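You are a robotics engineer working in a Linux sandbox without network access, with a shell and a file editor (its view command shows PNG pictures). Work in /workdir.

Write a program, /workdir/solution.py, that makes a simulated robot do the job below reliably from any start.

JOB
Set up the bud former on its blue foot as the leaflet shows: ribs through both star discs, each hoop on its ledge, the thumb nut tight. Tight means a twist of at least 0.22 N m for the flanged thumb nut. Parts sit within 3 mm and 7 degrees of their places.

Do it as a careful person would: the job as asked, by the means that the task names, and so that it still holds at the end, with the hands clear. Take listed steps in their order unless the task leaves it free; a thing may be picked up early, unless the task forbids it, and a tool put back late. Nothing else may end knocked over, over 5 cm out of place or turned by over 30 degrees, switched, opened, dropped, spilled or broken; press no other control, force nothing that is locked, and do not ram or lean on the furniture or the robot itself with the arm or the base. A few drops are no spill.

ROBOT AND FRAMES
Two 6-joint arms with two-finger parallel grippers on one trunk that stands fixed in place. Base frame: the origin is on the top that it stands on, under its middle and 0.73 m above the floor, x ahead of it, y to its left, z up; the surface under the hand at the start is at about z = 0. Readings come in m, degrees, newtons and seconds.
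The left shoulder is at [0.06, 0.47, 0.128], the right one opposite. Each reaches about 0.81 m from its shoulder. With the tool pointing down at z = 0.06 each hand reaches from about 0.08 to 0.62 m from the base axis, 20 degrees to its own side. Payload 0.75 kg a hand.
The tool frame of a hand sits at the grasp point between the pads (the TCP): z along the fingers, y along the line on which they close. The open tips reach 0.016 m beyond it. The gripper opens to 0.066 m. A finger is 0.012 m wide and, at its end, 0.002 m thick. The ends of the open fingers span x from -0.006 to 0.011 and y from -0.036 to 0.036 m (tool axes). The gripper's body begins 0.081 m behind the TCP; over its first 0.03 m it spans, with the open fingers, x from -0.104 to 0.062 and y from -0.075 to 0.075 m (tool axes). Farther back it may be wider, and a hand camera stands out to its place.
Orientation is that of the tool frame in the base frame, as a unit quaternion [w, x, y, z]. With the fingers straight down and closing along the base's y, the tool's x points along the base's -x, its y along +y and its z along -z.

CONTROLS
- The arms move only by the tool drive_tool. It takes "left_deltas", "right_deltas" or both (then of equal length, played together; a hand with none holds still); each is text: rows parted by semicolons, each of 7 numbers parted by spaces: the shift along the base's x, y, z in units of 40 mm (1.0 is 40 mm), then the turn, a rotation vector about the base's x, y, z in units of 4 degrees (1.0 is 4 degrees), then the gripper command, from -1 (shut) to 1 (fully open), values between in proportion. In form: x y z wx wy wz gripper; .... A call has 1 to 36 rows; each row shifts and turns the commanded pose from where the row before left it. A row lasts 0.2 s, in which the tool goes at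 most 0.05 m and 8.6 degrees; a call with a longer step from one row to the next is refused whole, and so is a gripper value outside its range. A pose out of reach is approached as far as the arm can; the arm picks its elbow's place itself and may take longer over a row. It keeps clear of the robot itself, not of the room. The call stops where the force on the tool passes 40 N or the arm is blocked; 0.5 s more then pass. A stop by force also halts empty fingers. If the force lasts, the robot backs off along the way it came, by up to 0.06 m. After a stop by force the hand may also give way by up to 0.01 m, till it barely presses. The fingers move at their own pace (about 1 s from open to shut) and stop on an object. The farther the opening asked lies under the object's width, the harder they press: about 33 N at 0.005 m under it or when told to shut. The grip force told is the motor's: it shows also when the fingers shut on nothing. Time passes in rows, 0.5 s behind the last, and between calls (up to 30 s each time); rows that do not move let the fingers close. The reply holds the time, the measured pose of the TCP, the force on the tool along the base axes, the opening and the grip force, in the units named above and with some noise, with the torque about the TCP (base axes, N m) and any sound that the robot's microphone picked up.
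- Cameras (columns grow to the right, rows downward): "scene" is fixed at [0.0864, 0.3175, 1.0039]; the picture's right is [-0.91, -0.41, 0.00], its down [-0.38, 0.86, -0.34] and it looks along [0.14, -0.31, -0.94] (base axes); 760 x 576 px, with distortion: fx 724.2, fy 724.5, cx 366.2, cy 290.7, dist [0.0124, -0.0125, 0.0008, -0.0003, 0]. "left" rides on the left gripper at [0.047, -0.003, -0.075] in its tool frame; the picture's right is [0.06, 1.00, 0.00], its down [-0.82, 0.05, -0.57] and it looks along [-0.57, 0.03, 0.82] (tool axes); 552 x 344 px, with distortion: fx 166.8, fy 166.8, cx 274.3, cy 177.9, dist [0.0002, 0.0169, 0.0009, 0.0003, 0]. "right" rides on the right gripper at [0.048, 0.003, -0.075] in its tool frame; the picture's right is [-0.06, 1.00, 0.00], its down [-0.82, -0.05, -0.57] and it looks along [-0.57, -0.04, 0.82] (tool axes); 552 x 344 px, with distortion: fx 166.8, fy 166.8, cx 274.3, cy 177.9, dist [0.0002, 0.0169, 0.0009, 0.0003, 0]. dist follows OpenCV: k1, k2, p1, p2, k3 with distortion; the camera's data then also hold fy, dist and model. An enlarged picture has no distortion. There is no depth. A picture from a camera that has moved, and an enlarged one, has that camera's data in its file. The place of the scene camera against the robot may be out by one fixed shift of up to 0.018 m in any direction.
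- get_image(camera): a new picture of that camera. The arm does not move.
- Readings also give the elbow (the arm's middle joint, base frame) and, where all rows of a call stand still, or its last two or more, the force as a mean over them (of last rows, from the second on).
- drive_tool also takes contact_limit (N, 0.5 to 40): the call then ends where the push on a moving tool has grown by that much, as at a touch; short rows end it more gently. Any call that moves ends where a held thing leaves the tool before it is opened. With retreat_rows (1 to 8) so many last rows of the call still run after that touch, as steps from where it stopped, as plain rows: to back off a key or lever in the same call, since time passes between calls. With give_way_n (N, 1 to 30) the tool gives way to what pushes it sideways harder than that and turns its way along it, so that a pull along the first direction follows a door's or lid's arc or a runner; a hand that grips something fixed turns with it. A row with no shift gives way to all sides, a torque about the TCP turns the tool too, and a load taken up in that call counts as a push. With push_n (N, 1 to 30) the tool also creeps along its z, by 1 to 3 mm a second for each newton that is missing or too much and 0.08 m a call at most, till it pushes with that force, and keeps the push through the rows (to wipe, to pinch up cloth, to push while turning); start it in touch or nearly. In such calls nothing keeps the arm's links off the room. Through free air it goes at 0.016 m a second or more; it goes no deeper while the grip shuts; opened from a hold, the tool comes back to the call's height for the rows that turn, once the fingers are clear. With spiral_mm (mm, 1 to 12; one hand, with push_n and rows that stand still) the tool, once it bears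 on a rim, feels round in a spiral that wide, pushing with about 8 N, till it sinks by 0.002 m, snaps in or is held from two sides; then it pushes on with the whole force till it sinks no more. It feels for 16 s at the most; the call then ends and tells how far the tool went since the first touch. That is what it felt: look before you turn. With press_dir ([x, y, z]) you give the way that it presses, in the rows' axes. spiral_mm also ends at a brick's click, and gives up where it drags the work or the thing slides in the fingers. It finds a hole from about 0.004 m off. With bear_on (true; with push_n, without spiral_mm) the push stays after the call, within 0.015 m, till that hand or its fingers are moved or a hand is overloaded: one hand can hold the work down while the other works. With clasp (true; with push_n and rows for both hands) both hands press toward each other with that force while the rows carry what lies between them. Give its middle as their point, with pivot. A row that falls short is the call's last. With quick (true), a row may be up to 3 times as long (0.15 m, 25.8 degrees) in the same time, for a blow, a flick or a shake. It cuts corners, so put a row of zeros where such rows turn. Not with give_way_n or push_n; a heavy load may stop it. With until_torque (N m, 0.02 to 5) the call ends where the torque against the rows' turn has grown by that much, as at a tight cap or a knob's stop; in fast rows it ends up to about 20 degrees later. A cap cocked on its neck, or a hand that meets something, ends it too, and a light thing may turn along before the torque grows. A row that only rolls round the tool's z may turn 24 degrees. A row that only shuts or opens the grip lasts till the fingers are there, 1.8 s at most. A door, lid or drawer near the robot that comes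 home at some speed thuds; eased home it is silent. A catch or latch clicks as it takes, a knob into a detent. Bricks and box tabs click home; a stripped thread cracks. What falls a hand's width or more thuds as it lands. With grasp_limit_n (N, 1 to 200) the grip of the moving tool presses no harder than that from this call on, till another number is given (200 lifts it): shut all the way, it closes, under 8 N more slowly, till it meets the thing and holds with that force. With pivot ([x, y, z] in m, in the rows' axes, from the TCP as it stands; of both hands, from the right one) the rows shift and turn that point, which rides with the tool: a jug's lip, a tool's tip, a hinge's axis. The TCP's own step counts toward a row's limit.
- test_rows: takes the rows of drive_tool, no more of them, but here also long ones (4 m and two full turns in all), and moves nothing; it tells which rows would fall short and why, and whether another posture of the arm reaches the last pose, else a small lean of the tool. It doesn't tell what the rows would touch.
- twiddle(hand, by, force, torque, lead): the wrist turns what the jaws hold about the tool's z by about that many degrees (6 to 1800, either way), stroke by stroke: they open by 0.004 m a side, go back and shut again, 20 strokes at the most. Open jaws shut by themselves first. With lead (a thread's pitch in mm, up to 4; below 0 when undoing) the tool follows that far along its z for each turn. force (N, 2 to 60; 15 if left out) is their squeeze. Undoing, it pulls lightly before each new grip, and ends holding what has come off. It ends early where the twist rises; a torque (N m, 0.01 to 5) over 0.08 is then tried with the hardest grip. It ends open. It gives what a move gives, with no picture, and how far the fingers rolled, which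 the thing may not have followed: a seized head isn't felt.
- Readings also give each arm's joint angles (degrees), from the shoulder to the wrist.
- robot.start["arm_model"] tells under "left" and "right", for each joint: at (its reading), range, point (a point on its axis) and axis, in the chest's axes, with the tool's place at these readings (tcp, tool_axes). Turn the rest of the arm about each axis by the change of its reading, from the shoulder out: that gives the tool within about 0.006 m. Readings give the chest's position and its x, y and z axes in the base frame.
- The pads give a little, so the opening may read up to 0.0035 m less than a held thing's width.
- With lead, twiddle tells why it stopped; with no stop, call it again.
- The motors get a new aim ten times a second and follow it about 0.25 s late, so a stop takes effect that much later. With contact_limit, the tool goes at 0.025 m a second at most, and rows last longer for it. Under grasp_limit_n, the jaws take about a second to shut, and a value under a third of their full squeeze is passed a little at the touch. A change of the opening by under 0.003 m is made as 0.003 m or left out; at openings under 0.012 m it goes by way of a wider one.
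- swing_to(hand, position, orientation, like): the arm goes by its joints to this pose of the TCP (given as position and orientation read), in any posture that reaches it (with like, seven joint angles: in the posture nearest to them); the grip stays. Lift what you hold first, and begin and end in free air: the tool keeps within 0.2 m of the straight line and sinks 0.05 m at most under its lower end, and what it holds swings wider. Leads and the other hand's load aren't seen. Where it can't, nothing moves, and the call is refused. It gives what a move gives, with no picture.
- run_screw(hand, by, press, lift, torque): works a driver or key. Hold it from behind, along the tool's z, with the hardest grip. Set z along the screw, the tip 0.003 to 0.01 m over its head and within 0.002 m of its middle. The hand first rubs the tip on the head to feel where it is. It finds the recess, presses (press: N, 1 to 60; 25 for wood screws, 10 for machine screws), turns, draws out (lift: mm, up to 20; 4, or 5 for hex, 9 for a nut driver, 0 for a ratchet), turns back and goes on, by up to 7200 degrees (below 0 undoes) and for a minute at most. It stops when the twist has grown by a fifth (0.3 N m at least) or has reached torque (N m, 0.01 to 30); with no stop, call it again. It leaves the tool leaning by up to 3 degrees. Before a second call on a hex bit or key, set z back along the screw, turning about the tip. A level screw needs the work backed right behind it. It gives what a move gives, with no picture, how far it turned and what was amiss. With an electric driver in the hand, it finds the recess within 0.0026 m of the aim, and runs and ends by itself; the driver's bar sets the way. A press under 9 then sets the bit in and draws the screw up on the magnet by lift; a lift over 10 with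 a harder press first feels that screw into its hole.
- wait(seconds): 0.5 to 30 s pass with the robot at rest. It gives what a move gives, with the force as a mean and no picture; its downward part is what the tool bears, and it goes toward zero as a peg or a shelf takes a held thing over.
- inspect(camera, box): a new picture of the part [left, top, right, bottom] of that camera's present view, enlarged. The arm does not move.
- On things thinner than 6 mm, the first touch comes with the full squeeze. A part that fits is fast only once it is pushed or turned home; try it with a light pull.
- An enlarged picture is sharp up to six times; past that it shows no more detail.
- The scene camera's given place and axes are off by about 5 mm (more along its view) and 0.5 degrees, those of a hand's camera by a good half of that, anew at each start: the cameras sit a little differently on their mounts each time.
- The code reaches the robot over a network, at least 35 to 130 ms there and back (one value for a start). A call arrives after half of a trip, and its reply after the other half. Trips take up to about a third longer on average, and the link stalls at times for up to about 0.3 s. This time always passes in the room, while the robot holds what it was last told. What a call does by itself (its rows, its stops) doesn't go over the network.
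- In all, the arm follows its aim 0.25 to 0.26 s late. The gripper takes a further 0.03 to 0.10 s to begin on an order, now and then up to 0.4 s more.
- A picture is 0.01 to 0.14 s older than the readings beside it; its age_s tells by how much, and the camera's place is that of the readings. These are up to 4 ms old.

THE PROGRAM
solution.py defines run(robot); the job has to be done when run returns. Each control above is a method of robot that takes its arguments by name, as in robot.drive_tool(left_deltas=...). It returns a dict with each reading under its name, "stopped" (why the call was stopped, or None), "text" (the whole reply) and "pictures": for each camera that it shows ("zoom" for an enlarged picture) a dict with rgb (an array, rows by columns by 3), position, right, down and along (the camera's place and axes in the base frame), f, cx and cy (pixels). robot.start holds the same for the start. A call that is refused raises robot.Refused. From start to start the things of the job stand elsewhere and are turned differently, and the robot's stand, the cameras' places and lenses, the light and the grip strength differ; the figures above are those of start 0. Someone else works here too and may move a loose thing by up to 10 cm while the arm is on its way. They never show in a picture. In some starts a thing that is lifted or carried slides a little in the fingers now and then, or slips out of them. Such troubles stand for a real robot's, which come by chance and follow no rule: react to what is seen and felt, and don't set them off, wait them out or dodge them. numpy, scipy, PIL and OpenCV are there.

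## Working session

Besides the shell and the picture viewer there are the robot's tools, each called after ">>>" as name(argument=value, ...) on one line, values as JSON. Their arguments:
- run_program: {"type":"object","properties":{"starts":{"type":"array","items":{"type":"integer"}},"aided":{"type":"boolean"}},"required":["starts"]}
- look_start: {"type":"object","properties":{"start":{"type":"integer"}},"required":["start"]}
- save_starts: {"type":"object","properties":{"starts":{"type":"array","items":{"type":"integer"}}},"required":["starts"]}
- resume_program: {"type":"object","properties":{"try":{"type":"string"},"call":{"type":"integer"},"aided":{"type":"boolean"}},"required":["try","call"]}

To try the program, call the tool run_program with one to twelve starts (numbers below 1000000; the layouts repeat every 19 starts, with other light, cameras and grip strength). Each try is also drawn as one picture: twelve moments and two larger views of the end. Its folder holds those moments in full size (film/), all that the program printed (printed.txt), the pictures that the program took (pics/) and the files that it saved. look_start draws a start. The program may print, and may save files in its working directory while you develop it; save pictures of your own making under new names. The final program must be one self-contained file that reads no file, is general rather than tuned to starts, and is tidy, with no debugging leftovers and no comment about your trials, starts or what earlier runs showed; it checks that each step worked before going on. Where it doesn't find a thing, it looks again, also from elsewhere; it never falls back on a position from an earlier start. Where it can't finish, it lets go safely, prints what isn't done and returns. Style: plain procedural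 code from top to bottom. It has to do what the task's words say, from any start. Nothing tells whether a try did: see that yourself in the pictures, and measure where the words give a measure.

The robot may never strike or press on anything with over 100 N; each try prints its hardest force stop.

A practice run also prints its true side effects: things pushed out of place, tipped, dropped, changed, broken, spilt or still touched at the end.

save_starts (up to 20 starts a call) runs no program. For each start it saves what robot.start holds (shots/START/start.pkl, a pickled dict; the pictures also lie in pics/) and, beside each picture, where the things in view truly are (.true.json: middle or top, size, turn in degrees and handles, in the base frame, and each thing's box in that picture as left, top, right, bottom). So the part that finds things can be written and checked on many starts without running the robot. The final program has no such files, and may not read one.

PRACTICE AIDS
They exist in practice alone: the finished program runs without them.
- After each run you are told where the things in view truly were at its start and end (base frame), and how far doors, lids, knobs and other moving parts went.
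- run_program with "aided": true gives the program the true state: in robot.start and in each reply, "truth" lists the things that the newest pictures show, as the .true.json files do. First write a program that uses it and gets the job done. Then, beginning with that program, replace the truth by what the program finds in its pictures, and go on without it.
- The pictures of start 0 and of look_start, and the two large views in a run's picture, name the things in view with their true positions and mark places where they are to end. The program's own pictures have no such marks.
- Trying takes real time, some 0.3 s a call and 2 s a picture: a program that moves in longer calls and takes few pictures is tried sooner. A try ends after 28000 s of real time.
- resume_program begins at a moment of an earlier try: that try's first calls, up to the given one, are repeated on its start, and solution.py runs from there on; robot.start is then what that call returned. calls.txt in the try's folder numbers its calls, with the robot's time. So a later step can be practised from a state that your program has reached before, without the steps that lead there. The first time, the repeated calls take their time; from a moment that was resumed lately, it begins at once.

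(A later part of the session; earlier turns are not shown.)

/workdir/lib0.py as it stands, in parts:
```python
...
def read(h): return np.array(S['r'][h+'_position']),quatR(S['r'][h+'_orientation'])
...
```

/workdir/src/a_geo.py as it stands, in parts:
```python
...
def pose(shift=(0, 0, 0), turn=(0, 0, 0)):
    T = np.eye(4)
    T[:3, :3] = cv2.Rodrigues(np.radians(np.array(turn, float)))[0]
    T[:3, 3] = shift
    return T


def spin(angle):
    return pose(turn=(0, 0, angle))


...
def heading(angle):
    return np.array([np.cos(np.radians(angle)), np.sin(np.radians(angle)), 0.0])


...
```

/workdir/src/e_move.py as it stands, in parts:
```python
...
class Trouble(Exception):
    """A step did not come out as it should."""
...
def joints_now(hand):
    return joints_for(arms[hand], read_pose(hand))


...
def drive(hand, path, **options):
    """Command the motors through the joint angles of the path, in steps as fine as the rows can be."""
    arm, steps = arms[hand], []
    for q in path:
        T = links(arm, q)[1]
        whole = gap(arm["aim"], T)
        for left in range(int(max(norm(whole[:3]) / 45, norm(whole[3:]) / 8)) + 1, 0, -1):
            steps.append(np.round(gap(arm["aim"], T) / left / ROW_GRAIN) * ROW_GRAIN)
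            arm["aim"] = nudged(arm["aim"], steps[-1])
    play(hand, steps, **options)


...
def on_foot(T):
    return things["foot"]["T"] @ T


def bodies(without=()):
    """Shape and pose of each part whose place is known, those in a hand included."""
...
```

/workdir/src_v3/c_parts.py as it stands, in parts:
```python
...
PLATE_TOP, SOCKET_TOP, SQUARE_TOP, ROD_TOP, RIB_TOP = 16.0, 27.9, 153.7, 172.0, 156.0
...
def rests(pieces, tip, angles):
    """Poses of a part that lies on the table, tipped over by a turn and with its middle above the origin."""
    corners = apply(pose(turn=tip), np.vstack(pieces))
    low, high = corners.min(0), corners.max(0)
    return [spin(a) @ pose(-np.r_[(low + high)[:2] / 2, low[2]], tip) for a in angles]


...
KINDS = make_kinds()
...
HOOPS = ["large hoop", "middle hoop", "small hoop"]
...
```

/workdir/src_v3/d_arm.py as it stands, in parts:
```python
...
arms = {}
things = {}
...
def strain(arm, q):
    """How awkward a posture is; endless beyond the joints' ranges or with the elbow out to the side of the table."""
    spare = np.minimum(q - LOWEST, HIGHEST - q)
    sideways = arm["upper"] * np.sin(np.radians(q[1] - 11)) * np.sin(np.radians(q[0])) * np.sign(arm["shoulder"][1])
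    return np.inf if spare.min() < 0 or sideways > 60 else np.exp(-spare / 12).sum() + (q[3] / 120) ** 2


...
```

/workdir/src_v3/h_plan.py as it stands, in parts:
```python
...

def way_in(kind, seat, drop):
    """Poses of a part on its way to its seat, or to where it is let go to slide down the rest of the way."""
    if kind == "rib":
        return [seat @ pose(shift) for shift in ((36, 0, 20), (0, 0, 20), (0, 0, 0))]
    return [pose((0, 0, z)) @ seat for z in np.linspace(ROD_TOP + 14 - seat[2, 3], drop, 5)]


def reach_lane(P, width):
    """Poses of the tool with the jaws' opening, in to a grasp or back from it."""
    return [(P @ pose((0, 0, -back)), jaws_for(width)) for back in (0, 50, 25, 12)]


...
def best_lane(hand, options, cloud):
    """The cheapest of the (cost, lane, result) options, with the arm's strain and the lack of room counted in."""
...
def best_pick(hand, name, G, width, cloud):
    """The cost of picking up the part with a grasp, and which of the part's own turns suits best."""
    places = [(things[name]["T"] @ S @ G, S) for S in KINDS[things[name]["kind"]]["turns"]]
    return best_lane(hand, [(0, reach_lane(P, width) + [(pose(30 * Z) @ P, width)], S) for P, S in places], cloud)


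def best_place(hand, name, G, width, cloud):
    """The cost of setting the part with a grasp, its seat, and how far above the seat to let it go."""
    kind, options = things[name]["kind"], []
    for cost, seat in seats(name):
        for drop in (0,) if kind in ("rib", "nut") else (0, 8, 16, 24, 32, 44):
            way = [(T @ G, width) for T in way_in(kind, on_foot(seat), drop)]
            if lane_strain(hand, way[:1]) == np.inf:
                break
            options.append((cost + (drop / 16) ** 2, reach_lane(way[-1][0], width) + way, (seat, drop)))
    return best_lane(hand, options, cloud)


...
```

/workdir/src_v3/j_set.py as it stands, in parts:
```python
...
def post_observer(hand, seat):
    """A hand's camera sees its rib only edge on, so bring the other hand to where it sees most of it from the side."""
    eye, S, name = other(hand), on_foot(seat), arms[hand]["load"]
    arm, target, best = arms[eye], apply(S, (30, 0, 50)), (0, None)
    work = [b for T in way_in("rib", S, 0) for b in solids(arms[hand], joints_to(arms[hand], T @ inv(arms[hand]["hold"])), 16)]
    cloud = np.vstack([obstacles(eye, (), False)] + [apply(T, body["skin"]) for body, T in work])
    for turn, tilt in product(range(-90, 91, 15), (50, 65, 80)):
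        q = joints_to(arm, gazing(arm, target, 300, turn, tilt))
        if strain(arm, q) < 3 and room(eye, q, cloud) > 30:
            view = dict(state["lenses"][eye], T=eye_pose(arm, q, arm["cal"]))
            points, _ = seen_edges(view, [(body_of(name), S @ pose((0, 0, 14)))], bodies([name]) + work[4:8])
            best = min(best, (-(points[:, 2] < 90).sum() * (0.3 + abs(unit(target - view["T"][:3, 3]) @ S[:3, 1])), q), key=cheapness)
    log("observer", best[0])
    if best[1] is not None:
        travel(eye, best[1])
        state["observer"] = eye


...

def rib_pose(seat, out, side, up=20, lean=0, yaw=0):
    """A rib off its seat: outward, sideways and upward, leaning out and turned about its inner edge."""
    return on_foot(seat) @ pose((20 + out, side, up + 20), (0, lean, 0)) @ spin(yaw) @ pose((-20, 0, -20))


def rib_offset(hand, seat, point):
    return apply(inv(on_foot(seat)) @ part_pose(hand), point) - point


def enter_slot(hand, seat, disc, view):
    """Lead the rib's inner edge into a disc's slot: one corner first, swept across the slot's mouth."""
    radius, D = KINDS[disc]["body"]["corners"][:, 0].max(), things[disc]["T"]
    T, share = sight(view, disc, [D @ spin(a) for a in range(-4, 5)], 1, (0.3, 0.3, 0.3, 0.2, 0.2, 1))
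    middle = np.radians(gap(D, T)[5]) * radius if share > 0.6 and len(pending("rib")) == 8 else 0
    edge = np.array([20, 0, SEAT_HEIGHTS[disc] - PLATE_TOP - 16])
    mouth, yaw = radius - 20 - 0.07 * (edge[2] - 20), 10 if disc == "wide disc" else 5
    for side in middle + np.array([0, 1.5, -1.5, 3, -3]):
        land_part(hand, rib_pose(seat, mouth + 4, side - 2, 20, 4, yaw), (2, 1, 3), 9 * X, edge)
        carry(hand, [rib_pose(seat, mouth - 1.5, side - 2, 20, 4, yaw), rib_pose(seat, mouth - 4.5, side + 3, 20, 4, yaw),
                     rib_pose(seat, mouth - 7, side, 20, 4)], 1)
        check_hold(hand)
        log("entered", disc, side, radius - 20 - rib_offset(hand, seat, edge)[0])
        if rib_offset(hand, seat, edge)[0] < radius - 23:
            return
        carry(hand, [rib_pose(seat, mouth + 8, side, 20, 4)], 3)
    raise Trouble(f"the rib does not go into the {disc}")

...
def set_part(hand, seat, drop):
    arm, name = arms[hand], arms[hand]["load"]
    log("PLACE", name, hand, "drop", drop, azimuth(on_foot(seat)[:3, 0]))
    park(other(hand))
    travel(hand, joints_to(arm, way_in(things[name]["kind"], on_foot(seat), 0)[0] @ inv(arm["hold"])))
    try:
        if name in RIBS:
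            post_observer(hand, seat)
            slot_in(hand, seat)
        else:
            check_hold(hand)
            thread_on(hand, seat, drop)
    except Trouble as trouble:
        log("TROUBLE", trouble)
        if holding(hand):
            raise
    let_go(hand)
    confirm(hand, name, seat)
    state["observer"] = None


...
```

```bash
cd /workdir && cat src/k_run.py src/z_debug.py exp.py build.sh; cat src/b_fit.py
```

```text
# ---------------------------------------------------------------- the job

STEPS = ["short sleeve", "wide disc", "long sleeve", "narrow disc"] + 8 * ["rib"] + HOOPS + ["nut"]


def install(kind, mishaps):
    """Set one part of a kind, going on from however things are. A hand that cannot set its part passes it on."""
    hand = next((h for h in arms if arms[h]["load"]), None)
    if hand and mishaps % 3 == 0:
        put_down(hand)
    if not any(arm["load"] for arm in arms.values()):
        find_again(pending(kind))
        names = [name for name in pending(kind) if not missing([name])]
        if not names:
            raise Trouble(f"the {kind} is nowhere to be seen")
        names.sort(key=lambda name: -things[name]["T"][0, 3])
        hand = pick(names[mishaps // 3 % len(names)], min(mishaps, 3))
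    for _ in range(4):
        arm = arms[hand]
        placing = best_place(hand, arm["load"], inv(arm["hold"]), arm["width"], obstacles(hand, (), False))[1]
        if placing:
            return set_part(hand, *placing)
        hand = hand_over(hand)
    raise Trouble(f"no hand can set the {kind}")


def draw_back():
    """Bring both hands into free air, each with its part if it still holds one."""
    state["observer"] = None
    for hand in sorted(arms, key=lambda h: arms[h]["load"] is not None):
        name = arms[hand]["load"]
        if name and holding(hand):
            lift_clear(hand)
        elif name or room(hand, joints_now(hand), obstacles(hand)) < 15:
            let_go(hand)
            if name:
                lose(name)


def do_step(kind, left, mishaps):
    """Do one step of the leaflet, with so many parts of its kind left. After a mishap the hands draw back first."""
    if mishaps:
        draw_back()
        find_foot(min(arms, key=lambda h: (arms[h]["load"] is not None, h != nearest_hand(things["foot"]["T"][:3, 3]))))
    if len(pending(kind)) == left:
        install(kind, mishaps)
    if kind == "nut":
        tighten()


def stand_down(mishaps):
    """Put down whatever is still held and bring both hands clear."""
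    draw_back()
    for hand in sorted(arms, reverse=mishaps % 2):
        if arms[hand]["load"]:
            put_down(hand)
        park(hand)


def persist(action, *details):
    """Go on trying an action, which is told the number of mishaps so far. Returns whether it worked in the end."""
    for mishaps in range(9):
        try:
            action(*details, mishaps)
            return True
        except (Trouble, state["robot"].Refused) as trouble:
            print(f"Mishap: {trouble}")
    return False


def run(robot):
    start_up(robot)
    steps = list(STEPS)
    if persist(survey):
        while steps and persist(do_step, steps[0], len(pending(steps[0]))):
            steps.pop(0)
            checkpoint(steps[:1])
    if not persist(stand_down):
        steps.append("bringing the hands clear")
    print("Not done: " + ", ".join(steps) if steps else "The bud former is set up and its nut is tight.")


import pickle, time, traceback
np.set_printoptions(precision=2, suppress=True, linewidth=200)
LOG = open("log.txt", "w")
KEPT = [0]
SEEN = set()
T0 = time.time()


def log(*a):
    print("%6.1f %4d" % (state["readings"]["clock"], time.time() - T0), *[round(float(x), 2) if isinstance(x, (float, np.floating)) else x for x in a], file=LOG, flush=True)


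def keep(tag, view, **k):
    KEPT[0] += 1
    log("pic", KEPT[0], tag, *[v for n, v in k.items() if isinstance(v, float)], k.get("name", ""))
    d = {n: v for n, v in view.items() if isinstance(n, str) and n not in ("slopes", "fingers", "rgb", "maps")}
    d["png"] = cv2.imencode(".png", view["rgb"])[1]
    d.update(tag=tag, info=k, things={n: dict(t) for n, t in things.items()}, fixtures={n: f[1] for n, f in fixtures.items()},
             arms={h: dict(a) for h, a in arms.items()}, readings={n: v for n, v in state["readings"].items() if n not in ("pictures", "text", "truth")})
    with open("views.pkl", "ab") as f:
        pickle.dump(d, f)


class Counting:
    def __init__(self, robot, calls=0):
        self._r, self.calls = robot, calls

    def __getattr__(self, name):
        f = getattr(self._r, name)
        if name in ("start", "Refused"):
            return f

        def call(**k):
            self.calls += 1
            r = f(**k)
            if name == "drive_tool":
                t = r["text"].split("\n")[0]
                import re
                key = re.sub(r"[-0-9.]+", "#", t)[:60]
                if key not in SEEN:
                    SEEN.add(key); log("TEXT", r["text"][:400].replace("\n", " | "))
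            return r
        return call


def checkpoint(tag):
    import zlib
    log("CHECKPOINT", tag, state["robot"].calls)
    lenses = {c: {k: (np.zeros_like(v) if k == "rgb" else v) for k, v in l.items() if isinstance(k, str) and k not in ("slopes", "maps")} for c, l in state["lenses"].items()}
    st = {k: v for k, v in state.items() if k not in ("robot", "lenses", "readings")}
    st.update(lenses=lenses, readings={n: v for n, v in state["readings"].items() if n not in ("pictures", "text", "truth")})
    open("state_%d.pkl" % state["robot"].calls, "wb").write(zlib.compress(pickle.dumps(dict(state=st, arms=arms, things=things, fixtures=fixtures, calls=state["robot"].calls))))


_start_up, _survey, _run = start_up, survey, run


def start_up(robot):
    if "RESUME" not in globals():
        return _start_up(Counting(robot))
    import base64, zlib
    ds = [pickle.loads(zlib.decompress(base64.b64decode(r))) for r in RESUME]
    d = min(ds, key=lambda d: abs(d["state"]["readings"]["clock"] - robot.start["clock"]) + 1000 * sum(norm(np.array(d["state"]["readings"][h + "_position"]) - robot.start[h + "_position"]) for h in ("left", "right")))
    state.update(d["state"], robot=Counting(robot, d["calls"])); arms.update(d["arms"]); things.update(d["things"]); fixtures.update(d["fixtures"])
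    state.setdefault("observer", None)
    for arm in arms.values():
        arm.setdefault("doubt", AIM_DOUBT); arm.setdefault("width", 66)
    for t in things.values():
        t.setdefault("last", [])
        if t["seat"] is not None and t["kind"] != "nut":
            STEPS.remove(t["kind"])


def survey(mishaps):
    if "RESUME" not in globals():
        _survey(mishaps)
        log("MISSING", missing(things))
        checkpoint("survey")


def print(*a, _p=print, **k):
    if "file" not in k:
        log("PRINT", *a)
    _p(*a, **k)


def run(robot):
    try:
        _run(robot)
    except Exception:
        log(traceback.format_exc()); print(traceback.format_exc()[-250:])
    log("END")


_play, _follow = play, follow


def play(hand, steps, **options):
    arm = arms[hand]
    arm.setdefault("true", read_pose(hand))
    for s in steps:
        arm["true"] = nudged(arm["true"], s)
    try:
        _play(hand, steps, **options)
    except Trouble:
        arm["true"] = read_pose(hand)
        raise


def follow(hand, path, free=True):
    arm, before = arms[hand], joints_now(hand)
    _follow(hand, path, free)
    if free and np.abs(joints_now(hand) - path[-1]).max() > 2.5:
        log("BIG MISS", joints_now(hand) - path[-1], state["readings"]["text"][:300].replace("\n", " | "))
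    with open("moves.pkl", "ab") as f:
        pickle.dump(dict(hand=hand, path=np.array(path), before=before, after=joints_now(hand), true=joints_for(arm, arm["true"]), free=free, load=arm["load"],
                         clock=state["readings"]["clock"], force=state["readings"][hand + "_contact_force"], torque=state["readings"][hand + "_torque"]), f)


_log, TROUBLES = log, [0]


def log(*a):
    _log(*a)
    if a[0] == "PRINT" and "Mishap" in a[1]:
        TROUBLES[0] += 1
        keep("mishap", picture("scene", [things["foot"]["T"][:3, 3] + 80 * Z], 250))
    if a[0] in ("PLAN", "HANDOVER", "TROUBLE") and (TROUBLES[0] > 5 or state["readings"]["clock"] > 2200):
        raise RuntimeError("limit")
#!/bin/bash
# build.sh [exp.py] [state files...]
cd /workdir; cat src/[a-y]_*.py src/z_debug.py ${1:-exp.py} > solution.py; shift
if [ -n "$1" ]; then echo "RESUME = [" >> solution.py; for f in "$@"; do echo "'$(base64 -w0 $f)'," >> solution.py; done; echo "]" >> solution.py; fi
python3 -m py_compile solution.py


# ---------------------------------------------------------------- fitting shapes to pictures

def slopes_of(image):
    soft = cv2.GaussianBlur(np.sqrt(image.astype(np.float32) + 8) * 16, (0, 0), 0.9)
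    return [np.atleast_3d(cv2.Sobel(soft, -1, *order, scale=0.125)) for order in ((1, 0), (0, 1))]


def make_view(picture):
    """A picture with its camera's pose and its colour gradients."""
    T = np.eye(4)
    axes = np.stack([picture["right"], picture["down"], picture["along"]], 1)
    T[:3, :3] = Rotation.from_matrix(axes).as_matrix()
    T[:3, 3] = np.array(picture["position"]) * 1000
    rgb = np.ascontiguousarray(picture["rgb"])
    return dict(T=T, rgb=rgb, slopes=slopes_of(rgb), f=np.array([picture["f"], picture.get("fy", picture["f"])]),
                centre=np.array([picture["cx"], picture["cy"]]), dist=picture.get("dist"))


def project(view, points):
    p = apply(inv(view["T"]), points)
    xy = p[..., :2] / np.maximum(p[..., 2:], 1e-3)
    if view["dist"] is not None:
        k1, k2, p1, p2, _ = view["dist"]
        xy = np.clip(xy, -3, 3)
        x, y, r2 = xy[..., 0], xy[..., 1], (xy ** 2).sum(-1)
        s = 1 + k1 * r2 + k2 * r2 ** 2
        xy = np.stack([x * s + 2 * p1 * x * y + p2 * (r2 + 2 * x * x), y * s + p1 * (r2 + 2 * y * y) + 2 * p2 * x * y], -1)
    return xy * view["f"] + view["centre"]


def in_frame(view, uv, margin=3):
    size = np.array(view["rgb"].shape[1::-1])
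    return ((uv >= margin) & (uv < size - margin)).all(-1)


def sample(image, uv):
    uv = uv.astype(np.float32)
    return cv2.remap(image, uv[..., 0], uv[..., 1], cv2.INTER_LINEAR, borderMode=cv2.BORDER_CONSTANT)


def moments(gx, gy):
    return dot(gx, gx), dot(gx, gy), dot(gy, gy)


def edge_strength(xx, xy, yy, nx, ny, share):
    """How sharply the colour changes along the normal, less a share of its change across it."""
    along = xx * (nx * nx) + xy * (2 * nx * ny) + yy * (ny * ny)
    return np.maximum(np.sqrt(np.abs(along)) - share * np.sqrt(np.abs(xx + yy - along)), 0)


def seen_edges(view, bodies, others=(), most=900):
    """Points and directions along those edges of the (shape, pose) bodies that the view should show."""
    eye, points, along = view["T"][:3, 3], [], []
    for body, T in bodies:
        ray = unit(apply(inv(T), eye) - body["points"])
        f1, f2 = (ray * body["n1"]).sum(1) > 0, (ray * body["n2"]).sum(1) > 0
        sharp = (body["n1"] * body["n2"]).sum(1) < 0.7
        keep = ((f1 != f2) | (sharp & f1)) & (np.abs((ray * body["along"]).sum(1)) < 0.97)
        points.append(apply(T, body["points"][keep]))
        along.append(body["along"][keep] @ T[:3, :3].T)
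    points, along = np.vstack(points), np.vstack(along)
    keep = np.flatnonzero(in_frame(view, project(view, points)))
    keep = np.random.default_rng(0).permutation(keep)[:2 * most]
    keep = keep[~hidden(points[keep], eye, [*bodies, *others])][:most]
    return points[keep], along[keep]


def edge_normals(view, points, along):
    uv = project(view, points)
    d = unit(project(view, points + 0.2 * along) - uv)
    return uv, np.stack([-d[..., 1], d[..., 0]], -1)


def edge_offsets(view, uv, normal, reach):
    """For each point, how many pixels along its normal the likeliest edge lies, and how plain it is."""
    steps = np.arange(-np.ceil(reach) - 1, np.ceil(reach) + 1.1, 0.5)
    probes = uv[:, None] + normal[:, None] * steps[:, None]
    s = edge_strength(*moments(*[sample(g, probes) for g in view["slopes"]]), normal[:, :1], normal[:, 1:], 0.7)
    left, mid, right = s[:, :-2], s[:, 1:-1], s[:, 2:]
    plain = mid / (mid + 3.0) * ((mid >= left) & (mid > right) & (mid > 0.8))
    best = (plain * np.exp(-0.5 * (steps[1:-1] / (0.7 * reach)) ** 2)).argmax(1)
    k = np.arange(len(uv)), best
    fine = 0.25 * (right[k] - left[k]) / np.maximum(2 * mid[k] - left[k] - right[k], 1e-6)
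    return steps[1:-1][best] + np.clip(fine, -0.25, 0.25), plain[k]


def fit(views, parts, T, spread, others=(), reaches=(8, 5, 3, 2), prior=None):
    """Refine the pose T of a group of (shape, pose within the group) parts on the edges in the views.

    spread is the doubt about the prior pose, as six numbers or as a covariance. Returns the pose, the share of
    the expected edges that the pictures bear out, and the covariance that is left.
    """
    prior = T if prior is None else prior
    spread = np.array(spread, float)
    trust = np.diag(spread ** -2.0) if spread.ndim == 1 else np.linalg.inv(spread)
    info, share = trust, 0.0
    for stage, reach in enumerate(reaches):
        if stage in (0, 2):
            edges = [seen_edges(v, [(b, T @ P) for b, P in parts], [*others, *v.get("fingers", ())]) for v in views]
            edges = [(v, apply(inv(T), p), a @ T[:3, :3]) for v, (p, a) in zip(views, edges) if len(p) >= 8]
        if not edges:
            break
        for _ in range(3):
            rows, offsets, plains = [], [], []
            for view, local, along in edges:
                points = apply(T, local)
                uv, normal = edge_normals(view, points, along @ T[:3, :3].T)
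                offset, plain = edge_offsets(view, uv, normal, reach)
                slope = np.stack([((project(view, points + 0.05 * e) - uv) * normal).sum(1) * 20 for e in (X, Y, Z)], 1)
                rows.append(np.hstack([slope, np.radians(np.cross(points - T[:3, 3], slope))]))
                offsets.append(offset)
                plains.append(plain)
            J, offset, plain = np.vstack(rows), np.concatenate(offsets), np.concatenate(plains)
            step = np.zeros(6)
            for _ in range(4):
                miss = offset - J @ step
                weight = plain / (1 + (miss / (0.35 * reach)) ** 2) ** 2 * min(1, 150 / len(plain))
                info = trust + J.T @ (J * weight[:, None])
                step = np.linalg.solve(info, J.T @ (weight * offset) + trust @ gap(T, prior))
            T = nudged(T, step)
            share = np.mean((plain > 0.25) & (np.abs(miss) < 1.2))
    return T, share, np.linalg.inv(info)


def edge_maps(slopes, blur):
    """Edge strength for each of eight directions in turn, spread over a few pixels."""
    sums = moments(*slopes)
    for k in range(8):
        s = edge_strength(*sums, *heading(22.5 * k)[:2].astype(np.float32), 1.5)
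        s = cv2.GaussianBlur(s / (s + 5), (0, 0), blur)
        yield s - cv2.GaussianBlur(s, (0, 0), 4 * blur)


def slide(view, parts, poses, reach, others=(), keep=3, most=300, weight=1):
    """Slide the parts' outline over the picture by up to reach pixels, for each pose; the best few results."""
    if "maps" not in view:
        view["maps"] = [np.int8(125 * m) for m in edge_maps(view["slopes"], 1.5)]
    reach, found = int(reach), []
    for T in poses:
        points, along = seen_edges(view, [(b, T @ P) for b, P in parts], [*others, *view.get("fingers", ())], most)
        if len(points) < 8:
            continue
        uv, normal = edge_normals(view, points, along)
        kinds = np.round(np.degrees(np.arctan2(normal[:, 1], normal[:, 0])) / 22.5).astype(int) % 8
        score = np.zeros((2 * reach + 1, 2 * reach + 1), np.float32)
        for k, (u, v) in zip(kinds, uv.round().astype(int) - reach):
            patch = view["maps"][k][max(v, 0):v + 2 * reach + 1, max(u, 0):u + 2 * reach + 1]
            score[max(-v, 0):, max(-u, 0):][:len(patch), :patch.shape[1]] += patch
        score = score * np.float32(weight) / len(points)
        depth = np.median(apply(inv(view["T"]), points)[:, 2])
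        peaks = np.argwhere((score > 0) & (score == cv2.dilate(score, np.ones((7, 7), np.uint8))))
        for v, u in peaks[np.argsort(-score[tuple(peaks.T)])[:keep]]:
            shift = view["T"][:3, :2] @ ((np.array([u, v]) - reach) / view["f"] * depth)
            found.append((score[v, u], pose(shift) @ T))
    return [T for _, T in sorted(found, key=lambda f: -f[0])[:keep]]


def match(view, parts, poses, reach, spread, others=(), keep=3):
    """Search round the poses and refine the best few; the one that the picture bears out best."""
    fits = [fit([view], parts, T, spread, others, (6, 4, 3, 2), min(poses, key=lambda P: norm(gap(P, T))))
            for T in slide(view, parts, poses, reach, others, keep=keep)]
    return max(fits, key=lambda f: f[1], default=(poses[0], 0.0, np.diag(np.full(6, 1e4))))


def squared(views, kind, T):
    """A disc or the foot looks the same an eighth of a turn on, but for its square. The one of the two that shows."""
    if "square" not in KINDS[kind]:
        return T
    plain = np.zeros(2)
    for view, k in product(views, (0, 1)):
        points, along = seen_edges(view, [(KINDS[kind]["square"], T @ spin(45 * k))], view["fingers"])
        if len(points) >= 8:
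            plain[k] += edge_offsets(view, *edge_normals(view, points, along), 1.5)[1].mean()
    log("square", kind, plain)
    return T @ spin(45 * plain.argmax())
```

```bash
cd /workdir && cat lg.sh; for s in 2 9 13 0 8; do echo "== $s"; grep -E "PLACE|hop|entered|PRINT|TROUBLE|SET" runs/027_start$s/log.txt | cut -c1-150 | sed -n '9,200p' | grep -vE "SET rib" | head -75; done
```

```text
#!/bin/bash
# lg.sh run start [from [to]] : compact log
grep -v -E " pic |^  |Traceback|CHECKPOINT| cal | cand " runs/$(printf %03d $1)_start$2/log.txt | awk -v a=${3:-0} -v b=${4:-99999} '$1>=a && $1<=b {$1=int($1); $2=""; print}' | sed -E 's/(\.[0-9])[0-9]([] ])/\1\2/g; s/(\.[0-9])[0-9]([] ])/\1\2/g; s/\[ /[/g; s/ \]/]/g; s/ +/ /g' | cut -c1-170
== 2
 462.6  845 PLACE rib 8 left drop 0 -0.43
 506.7  947 entered wide disc 0.0 0.05
 536.3 1011 entered wide disc 1.5 6.73
 543.1 1036 entered narrow disc 0.16 6.84
 549.8 1061 hop 0 0.0 0.0 [0.31 0.56 0.66]
 593.0 1134 PLACE rib 7 right drop 0 -44.54
 617.3 1190 entered wide disc 0.0 5.98
 624.8 1219 entered narrow disc 0.0 5.33
 630.9 1241 hop 0 0.0 0.0 [0.82 1.05 2.9 ]
 667.1 1308 PLACE rib 6 left drop 0 45.29
 700.1 1378 entered wide disc 0.0 7.98
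 707.4 1407 entered narrow disc 0.0 5.98
 713.5 1426 hop 0 0.0 0.0 [-0.03 -0.45  2.91]
 748.1 1484 PLACE rib 5 right drop 0 -89.73
 775.3 1541 entered wide disc 0.0 7.12
 786.3 1581 entered narrow disc 0.0 6.97
 792.3 1603 hop 0 0.0 0.0 [-0.26  0.88  2.55]
 825.6 1659 PLACE rib 4 left drop 0 90.54
 853.3 1716 entered wide disc 0.0 6.43
 871.0 1776 entered narrow disc 0.0 6.61
 877.2 1800 hop 0 0.0 0.0 [ 1.33 -1.76  2.81]
 913.0 1860 PLACE rib 3 right drop 0 -135.42
 936.3 1915 entered wide disc 0.0 4.67
 962.2 2008 entered narrow disc 0.0 7.58
 968.0 2028 hop 0 0.0 0.0 [1.33 1.54 3.93]
1008.0 2097 PLACE rib 2 left drop 0 135.27
1040.4 2177 entered wide disc 0.0 7.16
1066.4 2288 entered narrow disc 0.0 9.15
1072.2 2318 hop 0 0.0 0.0 [-1.78  3.16  2.93]
1107.3 2385 PLACE rib 1 left drop 0 -178.98
1134.3 2446 entered wide disc 0.0 10.29
1141.4 2470 entered narrow disc 0.0 7.93
1147.4 2491 hop 0 0.0 0.0 [ 0.74 -0.77  3.26]
1193.8 2581 PLACE large hoop right drop 0 113.63
1246.2 2771 SET large hoop 0.71 [ 0.67 -0.15 -0.02 -0.83  0.43 -0.19]
1276.2 2822 PLACE middle hoop right drop 16 157.94
1305.4 2876 SET middle hoop 0.83 [ 0.25  0.35 -0.25 -0.23 -1.24 -0.69]
1320.0 2905 PRINT Mishap: the small hoop is not where it was
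1364.8 2986 PLACE small hoop right drop 16 157.99
1391.5 3047 SET small hoop 0.8 [ 0.38  0.8  -1.26  0.08  0.13  0.11]
1414.8 3083 PLACE nut right drop 0 150.15
1436.8 3139 SET nut 0.9 [ 0.77  0.17  2.49 -0.18  0.32  0.03]
1750.4 4138 PRINT Mishap: the right hand was stopped: stopped in row 29 (right hand): the held thing left the tool; the commanded pose is now the meas
1848.8 4353 PRINT The bud former is set up and its nut is tight.
== 9
 442.3  860 PLACE rib 8 left drop 0 -0.43
 475.1  933 entered wide disc 0.0 8.63
 481.9  956 entered narrow disc -0.2 6.22
 488.3  987 hop 0 0.0 0.0 [0.29 2.11 2.14]
 531.0 1065 PLACE rib 7 right drop 0 -44.62
 557.3 1128 entered wide disc 0.0 5.25
 564.9 1155 entered narrow disc 0.0 6.63
 570.9 1182 hop 0 0.0 0.0 [ 0.2  -0.29  2.39]
 607.5 1254 PLACE rib 6 right drop 0 -89.89
 649.6 1351 entered wide disc 0.0 6.62
 657.1 1380 entered narrow disc 0.0 6.24
 663.4 1408 hop 0 0.0 0.0 [-0.22 -0.48  3.54]
 705.1 1479 PLACE rib 5 right drop 0 -179.88
 735.0 1547 entered wide disc 0.0 2.8
 745.3 1577 entered wide disc 1.5 6.09
 752.8 1606 entered narrow disc 0.0 5.52
 758.9 1631 hop 0 0.0 0.0 [ 0.43 -0.91  3.61]
 803.3 1702 PLACE rib 4 left drop 0 45.64
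 829.5 1767 entered wide disc 0.0 7.55
 837.9 1796 entered narrow disc 0.0 6.16
 844.3 1826 hop 0 0.0 0.0 [ 0.13 -1.52  8.3 ]
 850.2 1849 hop 1 0.0 0.0 [ 0.   -0.9   5.77]
 888.0 1917 PLACE rib 3 left drop 0 90.55
 914.8 1981 entered wide disc 0.0 7.95
 922.0 2017 entered narrow disc 0.0 5.8
 929.9 2054 hop 0 0.0 0.0 [ 0.22 -1.61  5.84]
 967.9 2125 PLACE rib 2 right drop 0 -134.94
 993.7 2190 entered wide disc 0.0 5.1
1000.9 2226 entered narrow disc 0.0 6.89
1007.0 2249 hop 0 0.0 0.0 [ 0.06 -0.46  2.99]
1041.2 2320 PLACE rib 1 left drop 0 134.7
1065.5 2385 entered wide disc 0.0 6.15
1077.0 2434 entered narrow disc 0.0 7.3
1083.7 2460 hop 0 0.0 0.0 [-0.44 -1.21  4.14]
1135.0 2562 PLACE large hoop right drop 0 -157.02
1193.5 2756 SET large hoop 0.24 [ 0.01  0.68  2.67 -0.49 -1.1   1.21]
1193.5 2757 SET large hoop 0.52 [ 0.82  0.73 61.55  0.09 -0.67  0.02]
1193.5 2757 PRINT Mishap: the large hoop is not in its place
1356.4 3017 PRINT Mishap: the large hoop is nowhere to be seen
1518.0 3269 PRINT Mishap: the large hoop is nowhere to be seen
1679.0 3489 PRINT Mishap: the large hoop is nowhere to be seen
1840.6 3697 PRINT Mishap: the large hoop is nowhere to be seen
2001.1 3920 PRINT Mishap: the large hoop is nowhere to be seen
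2162.7 4147 PRINT Mishap: the large hoop is nowhere to be seen
2323.7 4349 PRINT Mishap: the large hoop is nowhere to be seen
2485.3 4583 PRINT Mishap: the large hoop is nowhere to be seen
2494.9 4595 PRINT Not done: large hoop, middle hoop, small hoop, nut
== 13
 617.2 1063 PLACE rib 8 left drop 0 -0.51
 648.3 1133 entered wide disc 0.0 6.99
 670.2 1198 entered narrow disc 0.05 -2.35
 683.4 1243 entered narrow disc 1.55 8.0
 689.7 1267 hop 0 0.0 0.0 [0.15 1.11 2.19]
 723.1 1326 PLACE rib 7 right drop 0 -44.82
 747.2 1380 entered wide disc 0.0 5.25
 754.6 1404 entered narrow disc 0.0 7.39
 760.6 1424 hop 0 0.0 0.0 [0.86 1.21 2.95]
 796.4 1482 PLACE rib 6 left drop 0 44.66
 831.7 1553 entered wide disc 0.0 6.03
 839.1 1582 entered narrow disc 0.0 6.81
 845.2 1608 hop 0 0.0 0.0 [ 0.38 -1.12  2.11]
 889.5 1682 PLACE rib 5 right drop 0 -90.65
 914.5 1737 entered wide disc 0.0 7.2
 921.7 1765 entered narrow disc 0.0 6.5
 927.9 1788 hop 0 0.0 0.0 [-0.42  1.4   2.53]
 961.3 1845 PLACE rib 4 left drop 0 89.47
 988.1 1909 entered wide disc 0.0 6.2
 995.4 1939 entered narrow disc 0.0 6.39
1001.4 1963 hop 0 0.0 0.0 [ 0.12 -0.32  1.64]
1039.8 2028 PLACE rib 3 left drop 0 134.23
1063.0 2080 entered wide disc 0.0 7.91
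1070.5 2113 entered narrow disc 0.0 8.13
1076.2 2137 hop 0 0.0 0.0 [0.04 0.45 2.91]
1115.7 2209 PLACE rib 2 right drop 0 -135.52
1144.2 2278 entered wide disc 0.0 5.53
1162.4 2348 entered narrow disc 0.0 6.75
1168.2 2373 hop 0 0.0 0.0 [0.03 2.76 3.06]
1209.2 2438 PLACE rib 1 left drop 0 179.53
1242.3 2508 entered wide disc 0.0 7.5
1249.7 2536 entered narrow disc 0.0 7.38
1255.7 2561 hop 0 0.0 0.0 [-0.24 -0.56  2.55]
1338.9 2733 PRINT Mishap: no free way for the left hand
1394.3 2866 PRINT Mishap: the large hoop is not where it was
1440.9 3041 PRINT Mishap: the large hoop is not where it was
1512.2 3207 PLACE large hoop right drop 0 113.04
1577.7 3440 SET large hoop 0.31 [ 0.48 -0.33 -2.89 -0.9  -0.73 -0.3 ]
1577.7 3442 SET large hoop 0.5 [-0.52 -1.29 71.74 -0.53  1.6  -0.02]
1577.7 3442 PRINT Mishap: the large hoop is not in its place
1746.7 3657 PRINT Mishap: the large hoop is nowhere to be seen
1906.0 3874 PRINT Mishap: the large hoop is nowhere to be seen
2064.4 4087 PRINT Mishap: the large hoop is nowhere to be seen
2224.2 4283 PRINT Mishap: the large hoop is nowhere to be seen
2384.1 4499 PRINT Mishap: the large hoop is nowhere to be seen
2394.3 4512 PRINT Not done: large hoop, middle hoop, small hoop, nut
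== 0
 455.0  891 PLACE rib 8 left drop 0 1.22
 502.6 1020 entered wide disc 0.0 -1.01
 535.4 1119 entered wide disc 1.5 -1.05
 567.3 1223 entered wide disc -1.5 -1.17
 603.0 1337 entered wide disc 3.0 -1.5
 653.7 1496 entered wide disc -3.0 -1.36
 658.7 1511 TROUBLE the rib does not go into the wide disc
 658.7 1511 PRINT Mishap: the rib does not go into the wide disc
 826.3 1844 PRINT Mishap: no hand can set the rib
 832.7 1859 PLACE rib 8 left drop 0 4.22
 883.2 1967 entered wide disc -1.92 1.41
 942.8 2108 entered wide disc -0.42 12.78
 994.8 2257 entered narrow disc 0.1 6.17
1007.5 2299 hop 0 0.0 0.0 [ 2.78 44.16  1.27]
1017.9 2329 PRINT Mishap: the rib 8 is not in its place
1144.5 2523 PLACE rib 7 left drop 0 0.33
1187.5 2611 entered wide disc 0.0 8.89
1198.5 2645 entered narrow disc 0.12 6.03
1204.7 2666 hop 0 0.0 0.0 [-0.08  1.05  0.67]
1234.1 2711 PRINT Mishap: the rib 8 is not where it was
1340.0 2864 PRINT Mishap: the rib 8 is not where it was
1438.7 3021 PRINT Mishap: the rib 8 is not where it was
1530.1 3165 PRINT tilt_of(best[1][2]), best[1][2][:3, 3])
== 8
 452.4  898 PLACE rib 8 left drop 0 0.56
 494.7 1009 entered wide disc 0.0 -0.18
 524.9 1107 entered wide disc 1.5 0.17
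 560.7 1214 entered wide disc -1.5 -0.81
 606.4 1353 entered wide disc 3.0 -0.63
 665.9 1511 entered wide disc -3.0 -29.89
 671.8 1526 TROUBLE the rib does not go into the wide disc
 671.8 1526 PRINT Mishap: the rib does not go into the wide disc
 704.0 1595 PRINT Mishap: the rib 8 is not where it was
 739.1 1669 PRINT Mishap: the right hand was stopped: stopped in row 18 (right hand): the force on the tool passed its limit at 40 N (the readings are
 963.1 2081 PRINT Mishap: no hand can set the rib
1046.2 2251 PLACE rib 6 left drop 0 -1.06
1065.7 2302 entered wide disc 0.0 4.61
1079.8 2354 entered narrow disc -0.44 5.72
1085.9 2382 hop 0 0.0 0.0 [ 1.5   0.58 13.08]
1096.4 2424 hop 1 -0.2 0.0 [ 1.87  0.39 13.01]
1101.9 2443 hop 2 -0.2 0.0 [ 2.52 -1.84 13.2 ]
1112.8 2485 hop 3 -0.2 0.0 [ 0.68  0.45 12.94]
1118.0 2506 hop 4 -0.4 -0.2 [ 2.24 -1.76 13.22]
1128.9 2546 hop 5 -0.4 -0.2 [ 1.28 -0.89 13.16]
1133.9 2566 hop 6 -0.6 0.0 [ 1.47  0.29 13.06]
1144.2 2605 hop 7 -0.6 0.0 [ 1.53 -1.83 13.26]
1149.5 2628 hop 8 -0.6 0.0 [ 0.69  0.48 13.24]
1159.9 2668 hop 9 -0.6 -0.2 [ 1.71 -0.92 13.19]
1164.9 2684 hop 10 -0.6 -0.2 [ 2.04  0.59 13.11]
1175.3 2721 hop 11 -0.6 -0.2 [ 1.98 -1.08 13.14]
1177.4 2728 TROUBLE the rib does not go into its socket
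1177.4 2728 PRINT Mishap: the rib does not go into its socket
1236.4 2842 PRINT Mishap: the fingers missed the rib 6
1287.6 2938 PRINT tilt_of(best[1][2]), best[1][2][:3, 3])
```

```bash
cd /workdir && cp -r src src_v4 && python3 - <<'EOF'
import re
def sub(path, old, new, count=1):
    s = open(path).read()
    assert s.count(old) >= 1, (path, old)
    open(path, "w").write(s.replace(old, new, count))

# 1. reach
sub("src/d_arm.py", "np.exp(-spare / 12).sum() + (q[3] / 120) ** 2", "np.exp(-spare / 12) @ (1, 1, 6, 1, 1, 1) + (q[3] / 120) ** 2")
sub("src/e_move.py", '''    arm, steps = arms[hand], []
    for q in path:
''', '''    arm, steps = arms[hand], []
    if min(q[2] for q in path) < min(6, joints_now(hand)[2] - 2):
        raise Trouble(f"the {hand} arm does not reach that far")
    for q in path:
''')

# way_in with the real poses; hoops on an arc
sub("src/h_plan.py", '''def way_in(kind, seat, drop):
    """Poses of a part on its way to its seat, or to where it is let go to slide down the rest of the way."""
    if kind == "rib":
        return [seat @ pose(shift) for shift in ((36, 0, 20), (0, 0, 20), (0, 0, 0))]
    return [pose((0, 0, z)) @ seat for z in np.linspace(ROD_TOP + 14 - seat[2, 3], drop, 5)]
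''', '''def rib_pose(seat, out, side, up=20, lean=0, yaw=0):
    """A rib off its seat: outward, sideways and upward, leaning out and turned about its inner edge."""
    return on_foot(seat) @ pose((20 + out, side, up + 20), (0, lean, 0)) @ spin(yaw) @ pose((-20, 0, -20))


def hoop_pose(kind, T, angle):
    """A hoop held at one side may droop. Moved on this arc about its far side at T, that side comes to rest there."""
    return T @ pose(2 * HOOP_RADII[kind] * (heading(angle) - X)[[2, 0, 1]] + 1.5 * Y)


def way_in(kind, seat, drop):
    """Poses of a part on its way to its seat, or to where it is let go to slide down the rest of the way."""
    if kind == "rib":
        return [rib_pose(seat, 34, 0, 20, 4), rib_pose(seat, 4, 0, 20, 4), rib_pose(seat, 0, 0), on_foot(seat)]
    if kind in HOOPS:
        angles = np.linspace(60, np.degrees(np.arcsin(max(drop, 4) / (2 * HOOP_RADII[kind]))), 7)
        return [pose(15 * Z) @ hoop_pose(kind, on_foot(seat), 60)] + [hoop_pose(kind, on_foot(seat), a) for a in angles]
    return [pose((0, 0, z)) @ on_foot(seat) for z in np.linspace(ROD_TOP + 14 - seat[2, 3], drop, 5)]


def way_out(kind, T):
    """Poses of a part that is lifted from where it rests."""
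    if kind in HOOPS:
        return [hoop_pose(kind, T, a) for a in (10, 20, 30, 40)] + [pose(z * Z) @ hoop_pose(kind, T, 40) for z in (20, 45)]
    return [pose(32 * Z) @ T]
''')
sub("src/h_plan.py", '''    places = [(things[name]["T"] @ S @ G, S) for S in KINDS[things[name]["kind"]]["turns"]]
    return best_lane(hand, [(0, reach_lane(P, width) + [(pose(30 * Z) @ P, width)], S) for P, S in places], cloud)
''', '''    kind, T = things[name]["kind"], things[name]["T"]
    return best_lane(hand, [(0, reach_lane(T @ S @ G, width) + [(P @ G, width) for P in way_out(kind, T @ S)[::2]], S)
                            for S in KINDS[kind]["turns"]], cloud)
''')
sub("src/h_plan.py", "for T in way_in(kind, on_foot(seat), drop)]", "for T in way_in(kind, seat, drop)]")
sub("src/j_set.py", 'for T in way_in("rib", S, 0) for b', 'for T in way_in("rib", seat, 0) for b')
sub("src/j_set.py", 'bodies([name]) + work[4:8])', 'bodies([name]) + work[8:12])')
sub("src/j_set.py", '''def rib_pose(seat, out, side, up=20, lean=0, yaw=0):
    """A rib off its seat: outward, sideways and upward, leaning out and turned about its inner edge."""
    return on_foot(seat) @ pose((20 + out, side, up + 20), (0, lean, 0)) @ spin(yaw) @ pose((-20, 0, -20))


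''', '')
sub("src/j_set.py", 'way_in(things[name]["kind"], on_foot(seat), 0)[0]', 'way_in(things[name]["kind"], seat, 0)[0]')
EOF
grep -n "HOOPS" src/[a-k]*.py; grep -n "hoop" src/c_parts.py; cat t31.py; cat dry.py
```

```text
src/c_parts.py:125:HOOPS = ["large hoop", "middle hoop", "small hoop"]
src/g_find.py:145:    for group in (("wide disc", "narrow disc", *HOOPS), ("short sleeve", "long sleeve", "nut", *missing(RIBS)[:1])):
src/h_plan.py:16:    if kind in HOOPS:
src/h_plan.py:41:    if kind in HOOPS:
src/h_plan.py:49:    if kind in HOOPS:
src/i_act.py:73:    spread = axes @ np.diag(np.square([1, 0.7, 1, 3 if name in HOOPS else 1.2, 2, 1.2])) @ axes.T
src/i_act.py:77:        poses = [pads @ pose(turn=(a, b, 0)) @ inv(pads) @ before for a in (angles if name in HOOPS else [0]) for b in angles]
src/j_set.py:67:    lowest = seat[2, 3] + max(drop, 0 if name == "nut" else 4 if name in HOOPS else 12)
src/j_set.py:139:        view = sight_foot(hand, rod(15, seat[2, 3] - 10, top + 40) if name not in RIBS + HOOPS else rod(60, 50, ROD_TOP))
src/k_run.py:5:STEPS = ["short sleeve", "wide disc", "long sleeve", "narrow disc"] + 8 * ["rib"] + HOOPS + ["nut"]
40:def hoop_pieces(radius):
93:def hoop_kind(radius):
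96:    return dict(pieces=hoop_pieces(radius), turns=[spin(a) for a in range(0, 360, 10)],
114:             "large hoop": hoop_kind(69.5), "middle hoop": hoop_kind(56.5), "small hoop": hoop_kind(40.5),
125:HOOPS = ["large hoop", "middle hoop", "small hoop"]
127:                "large hoop": 73, "middle hoop": 107, "small hoop": 137.5, "nut": 163.5}
from t19 import *
for s in map(int,sys.argv[1:]):
    world(s); F=things['foot']['T']; print('layout',s,F[:2,3].round(),'rack x',[round(things[r]['T'][0,3]) for r in RIBS], 'y',round(things[RIBS[0]]['T'][1,3]))
    for n in ['short sleeve','wide disc','long sleeve','narrow disc']: put(n,seats(n)[0])
    gs=KINDS['rib']['grasps']
    picks={}
    for h in arms:
        cl={n:obstacles(h,[n],False) for n in RIBS}
        picks[h]=np.array([[best_pick(h,{n:cl[n]},G,w)[0] for n in RIBS] for c,w,G in gs])
    for k,a in enumerate((0,-45,45,-90,90,-135,135,180)):
        seat=pose((0,0,16))@spin(a); row=[]
        n=RIBS[0]
        g=best_place.__globals__; old=g['seats']; g['seats']=lambda n:[seat]
        for nb in ((),(45,-45)):
          tot=[];pls=[]
          for h in arms:
            cl=np.vstack([obstacles(h,[n],False)]+[apply(F@seat@spin(b),body_of(n)['skin']) for b in nb])
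            pl=np.array([c+best_place(h,n,G,w,cl)[0] for c,w,G in gs]); pls.append('%s %4.1f(%2d)'%(h[0],pl.min(),np.isfinite(pl).sum()))
            tot.append((pl[:,None]+picks[h]).min(0))
          row.append('%s %s'%(' '.join(pls),' '.join('%3.0f'%v if v<99 else '  -' for v in np.min(tot,0))))
        g['seats']=old
        print('%5d'%a,' | '.join(row),flush=True)
# dry.py statefile : run solution.py's run() on a kinematic mock from a checkpoint, pictures faked
import sys,os,base64,pickle,zlib,numpy as np
st=os.path.abspath(sys.argv[1]); os.makedirs('/tmp/dry',exist_ok=True); src=open('/workdir/solution.py').read(); os.chdir('/tmp/dry')
for f in os.listdir('.'): os.remove(f)
g={}; exec(compile(src,'solution.py','exec'),g); g['RESUME']=[base64.b64encode(open(st,'rb').read())]
from scipy.spatial.transform import Rotation
class M:
    Refused=RuntimeError
    def __init__(s): s.r=dict(pickle.loads(zlib.decompress(open(st,'rb').read()))['state']['readings']); s.r['stopped']=None; s.r['text']=''; s.start=dict(s.r)
    def drive_tool(s,**k):
        for h in('left','right'):
            for row in k[h+'_deltas'].split(';') if h+'_deltas' in k else ():
                v=np.array(row.split(),float); assert np.linalg.norm(v[:3])*40<=50 and np.linalg.norm(v[3:6])*4<=8.6,row
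                s.r[h+'_grip_width']=max((v[6]+1)*0.033,g.get('WIDTH',0)/1000); s.r['clock']+=0.2
            if h+'_deltas' in k:
                a=g['arms'][h]; q=g['joints_for'](a,a['aim']); q=q-g['lag'](q-g['lag'](q,0),0); T=g['links'](a,q)[1]; q=Rotation.from_matrix(T[:3,:3]).as_quat(); s.r[h+'_orientation']=[q[3],*q[:3]]; s.r[h+'_position']=T[:3,3]/1000
        s.r['clock']+=0.6
        return dict(s.r)
    def twiddle(s,**k): return dict(s.r,text='it stopped as the twist rose')
    def wait(s,**k): return dict(s.r)
    def inspect(s,camera,box):
        T=g['read_pose'](camera)@g['arms'][camera]['mount'] if camera!='scene' else g['state']['lenses']['scene']['T']
        return dict(pictures=dict(zoom=dict(rgb=np.zeros((34,55,3),np.uint8),position=T[:3,3]/1000,right=T[:3,0],down=T[:3,1],along=T[:3,2],f=17,cx=27,cy=17)))
g['match']=lambda view,parts,poses,*a,**k:(poses[0 if sys._getframe(2).f_code.co_name in('tighten',) or sys._getframe(3).f_code.co_name=='confirm' else len(poses)//2],0.9,np.eye(6))
g['fit']=lambda view,parts,T,*a,**k:(T,0.9,np.eye(6))
jf=g['jaws_for']
def jaws_for(w): g['WIDTH']=w; return jf(w)
g['jaws_for']=jaws_for
g['squared']=lambda v,k,T:T
so=g['screw_on']; NN=[0]
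def screw_on(h,z):
    so(h,z); NN[0]+=1; return 0.35*(NN[0]>2)
g['screw_on']=screw_on
g['run'](M())
print(os.popen("grep -E 'PLAN|PLACE|HANDOVER|TROUBLE|PRINT|Trouble|Error|line |END' /tmp/dry/log.txt | cut -c1-150").read())
```

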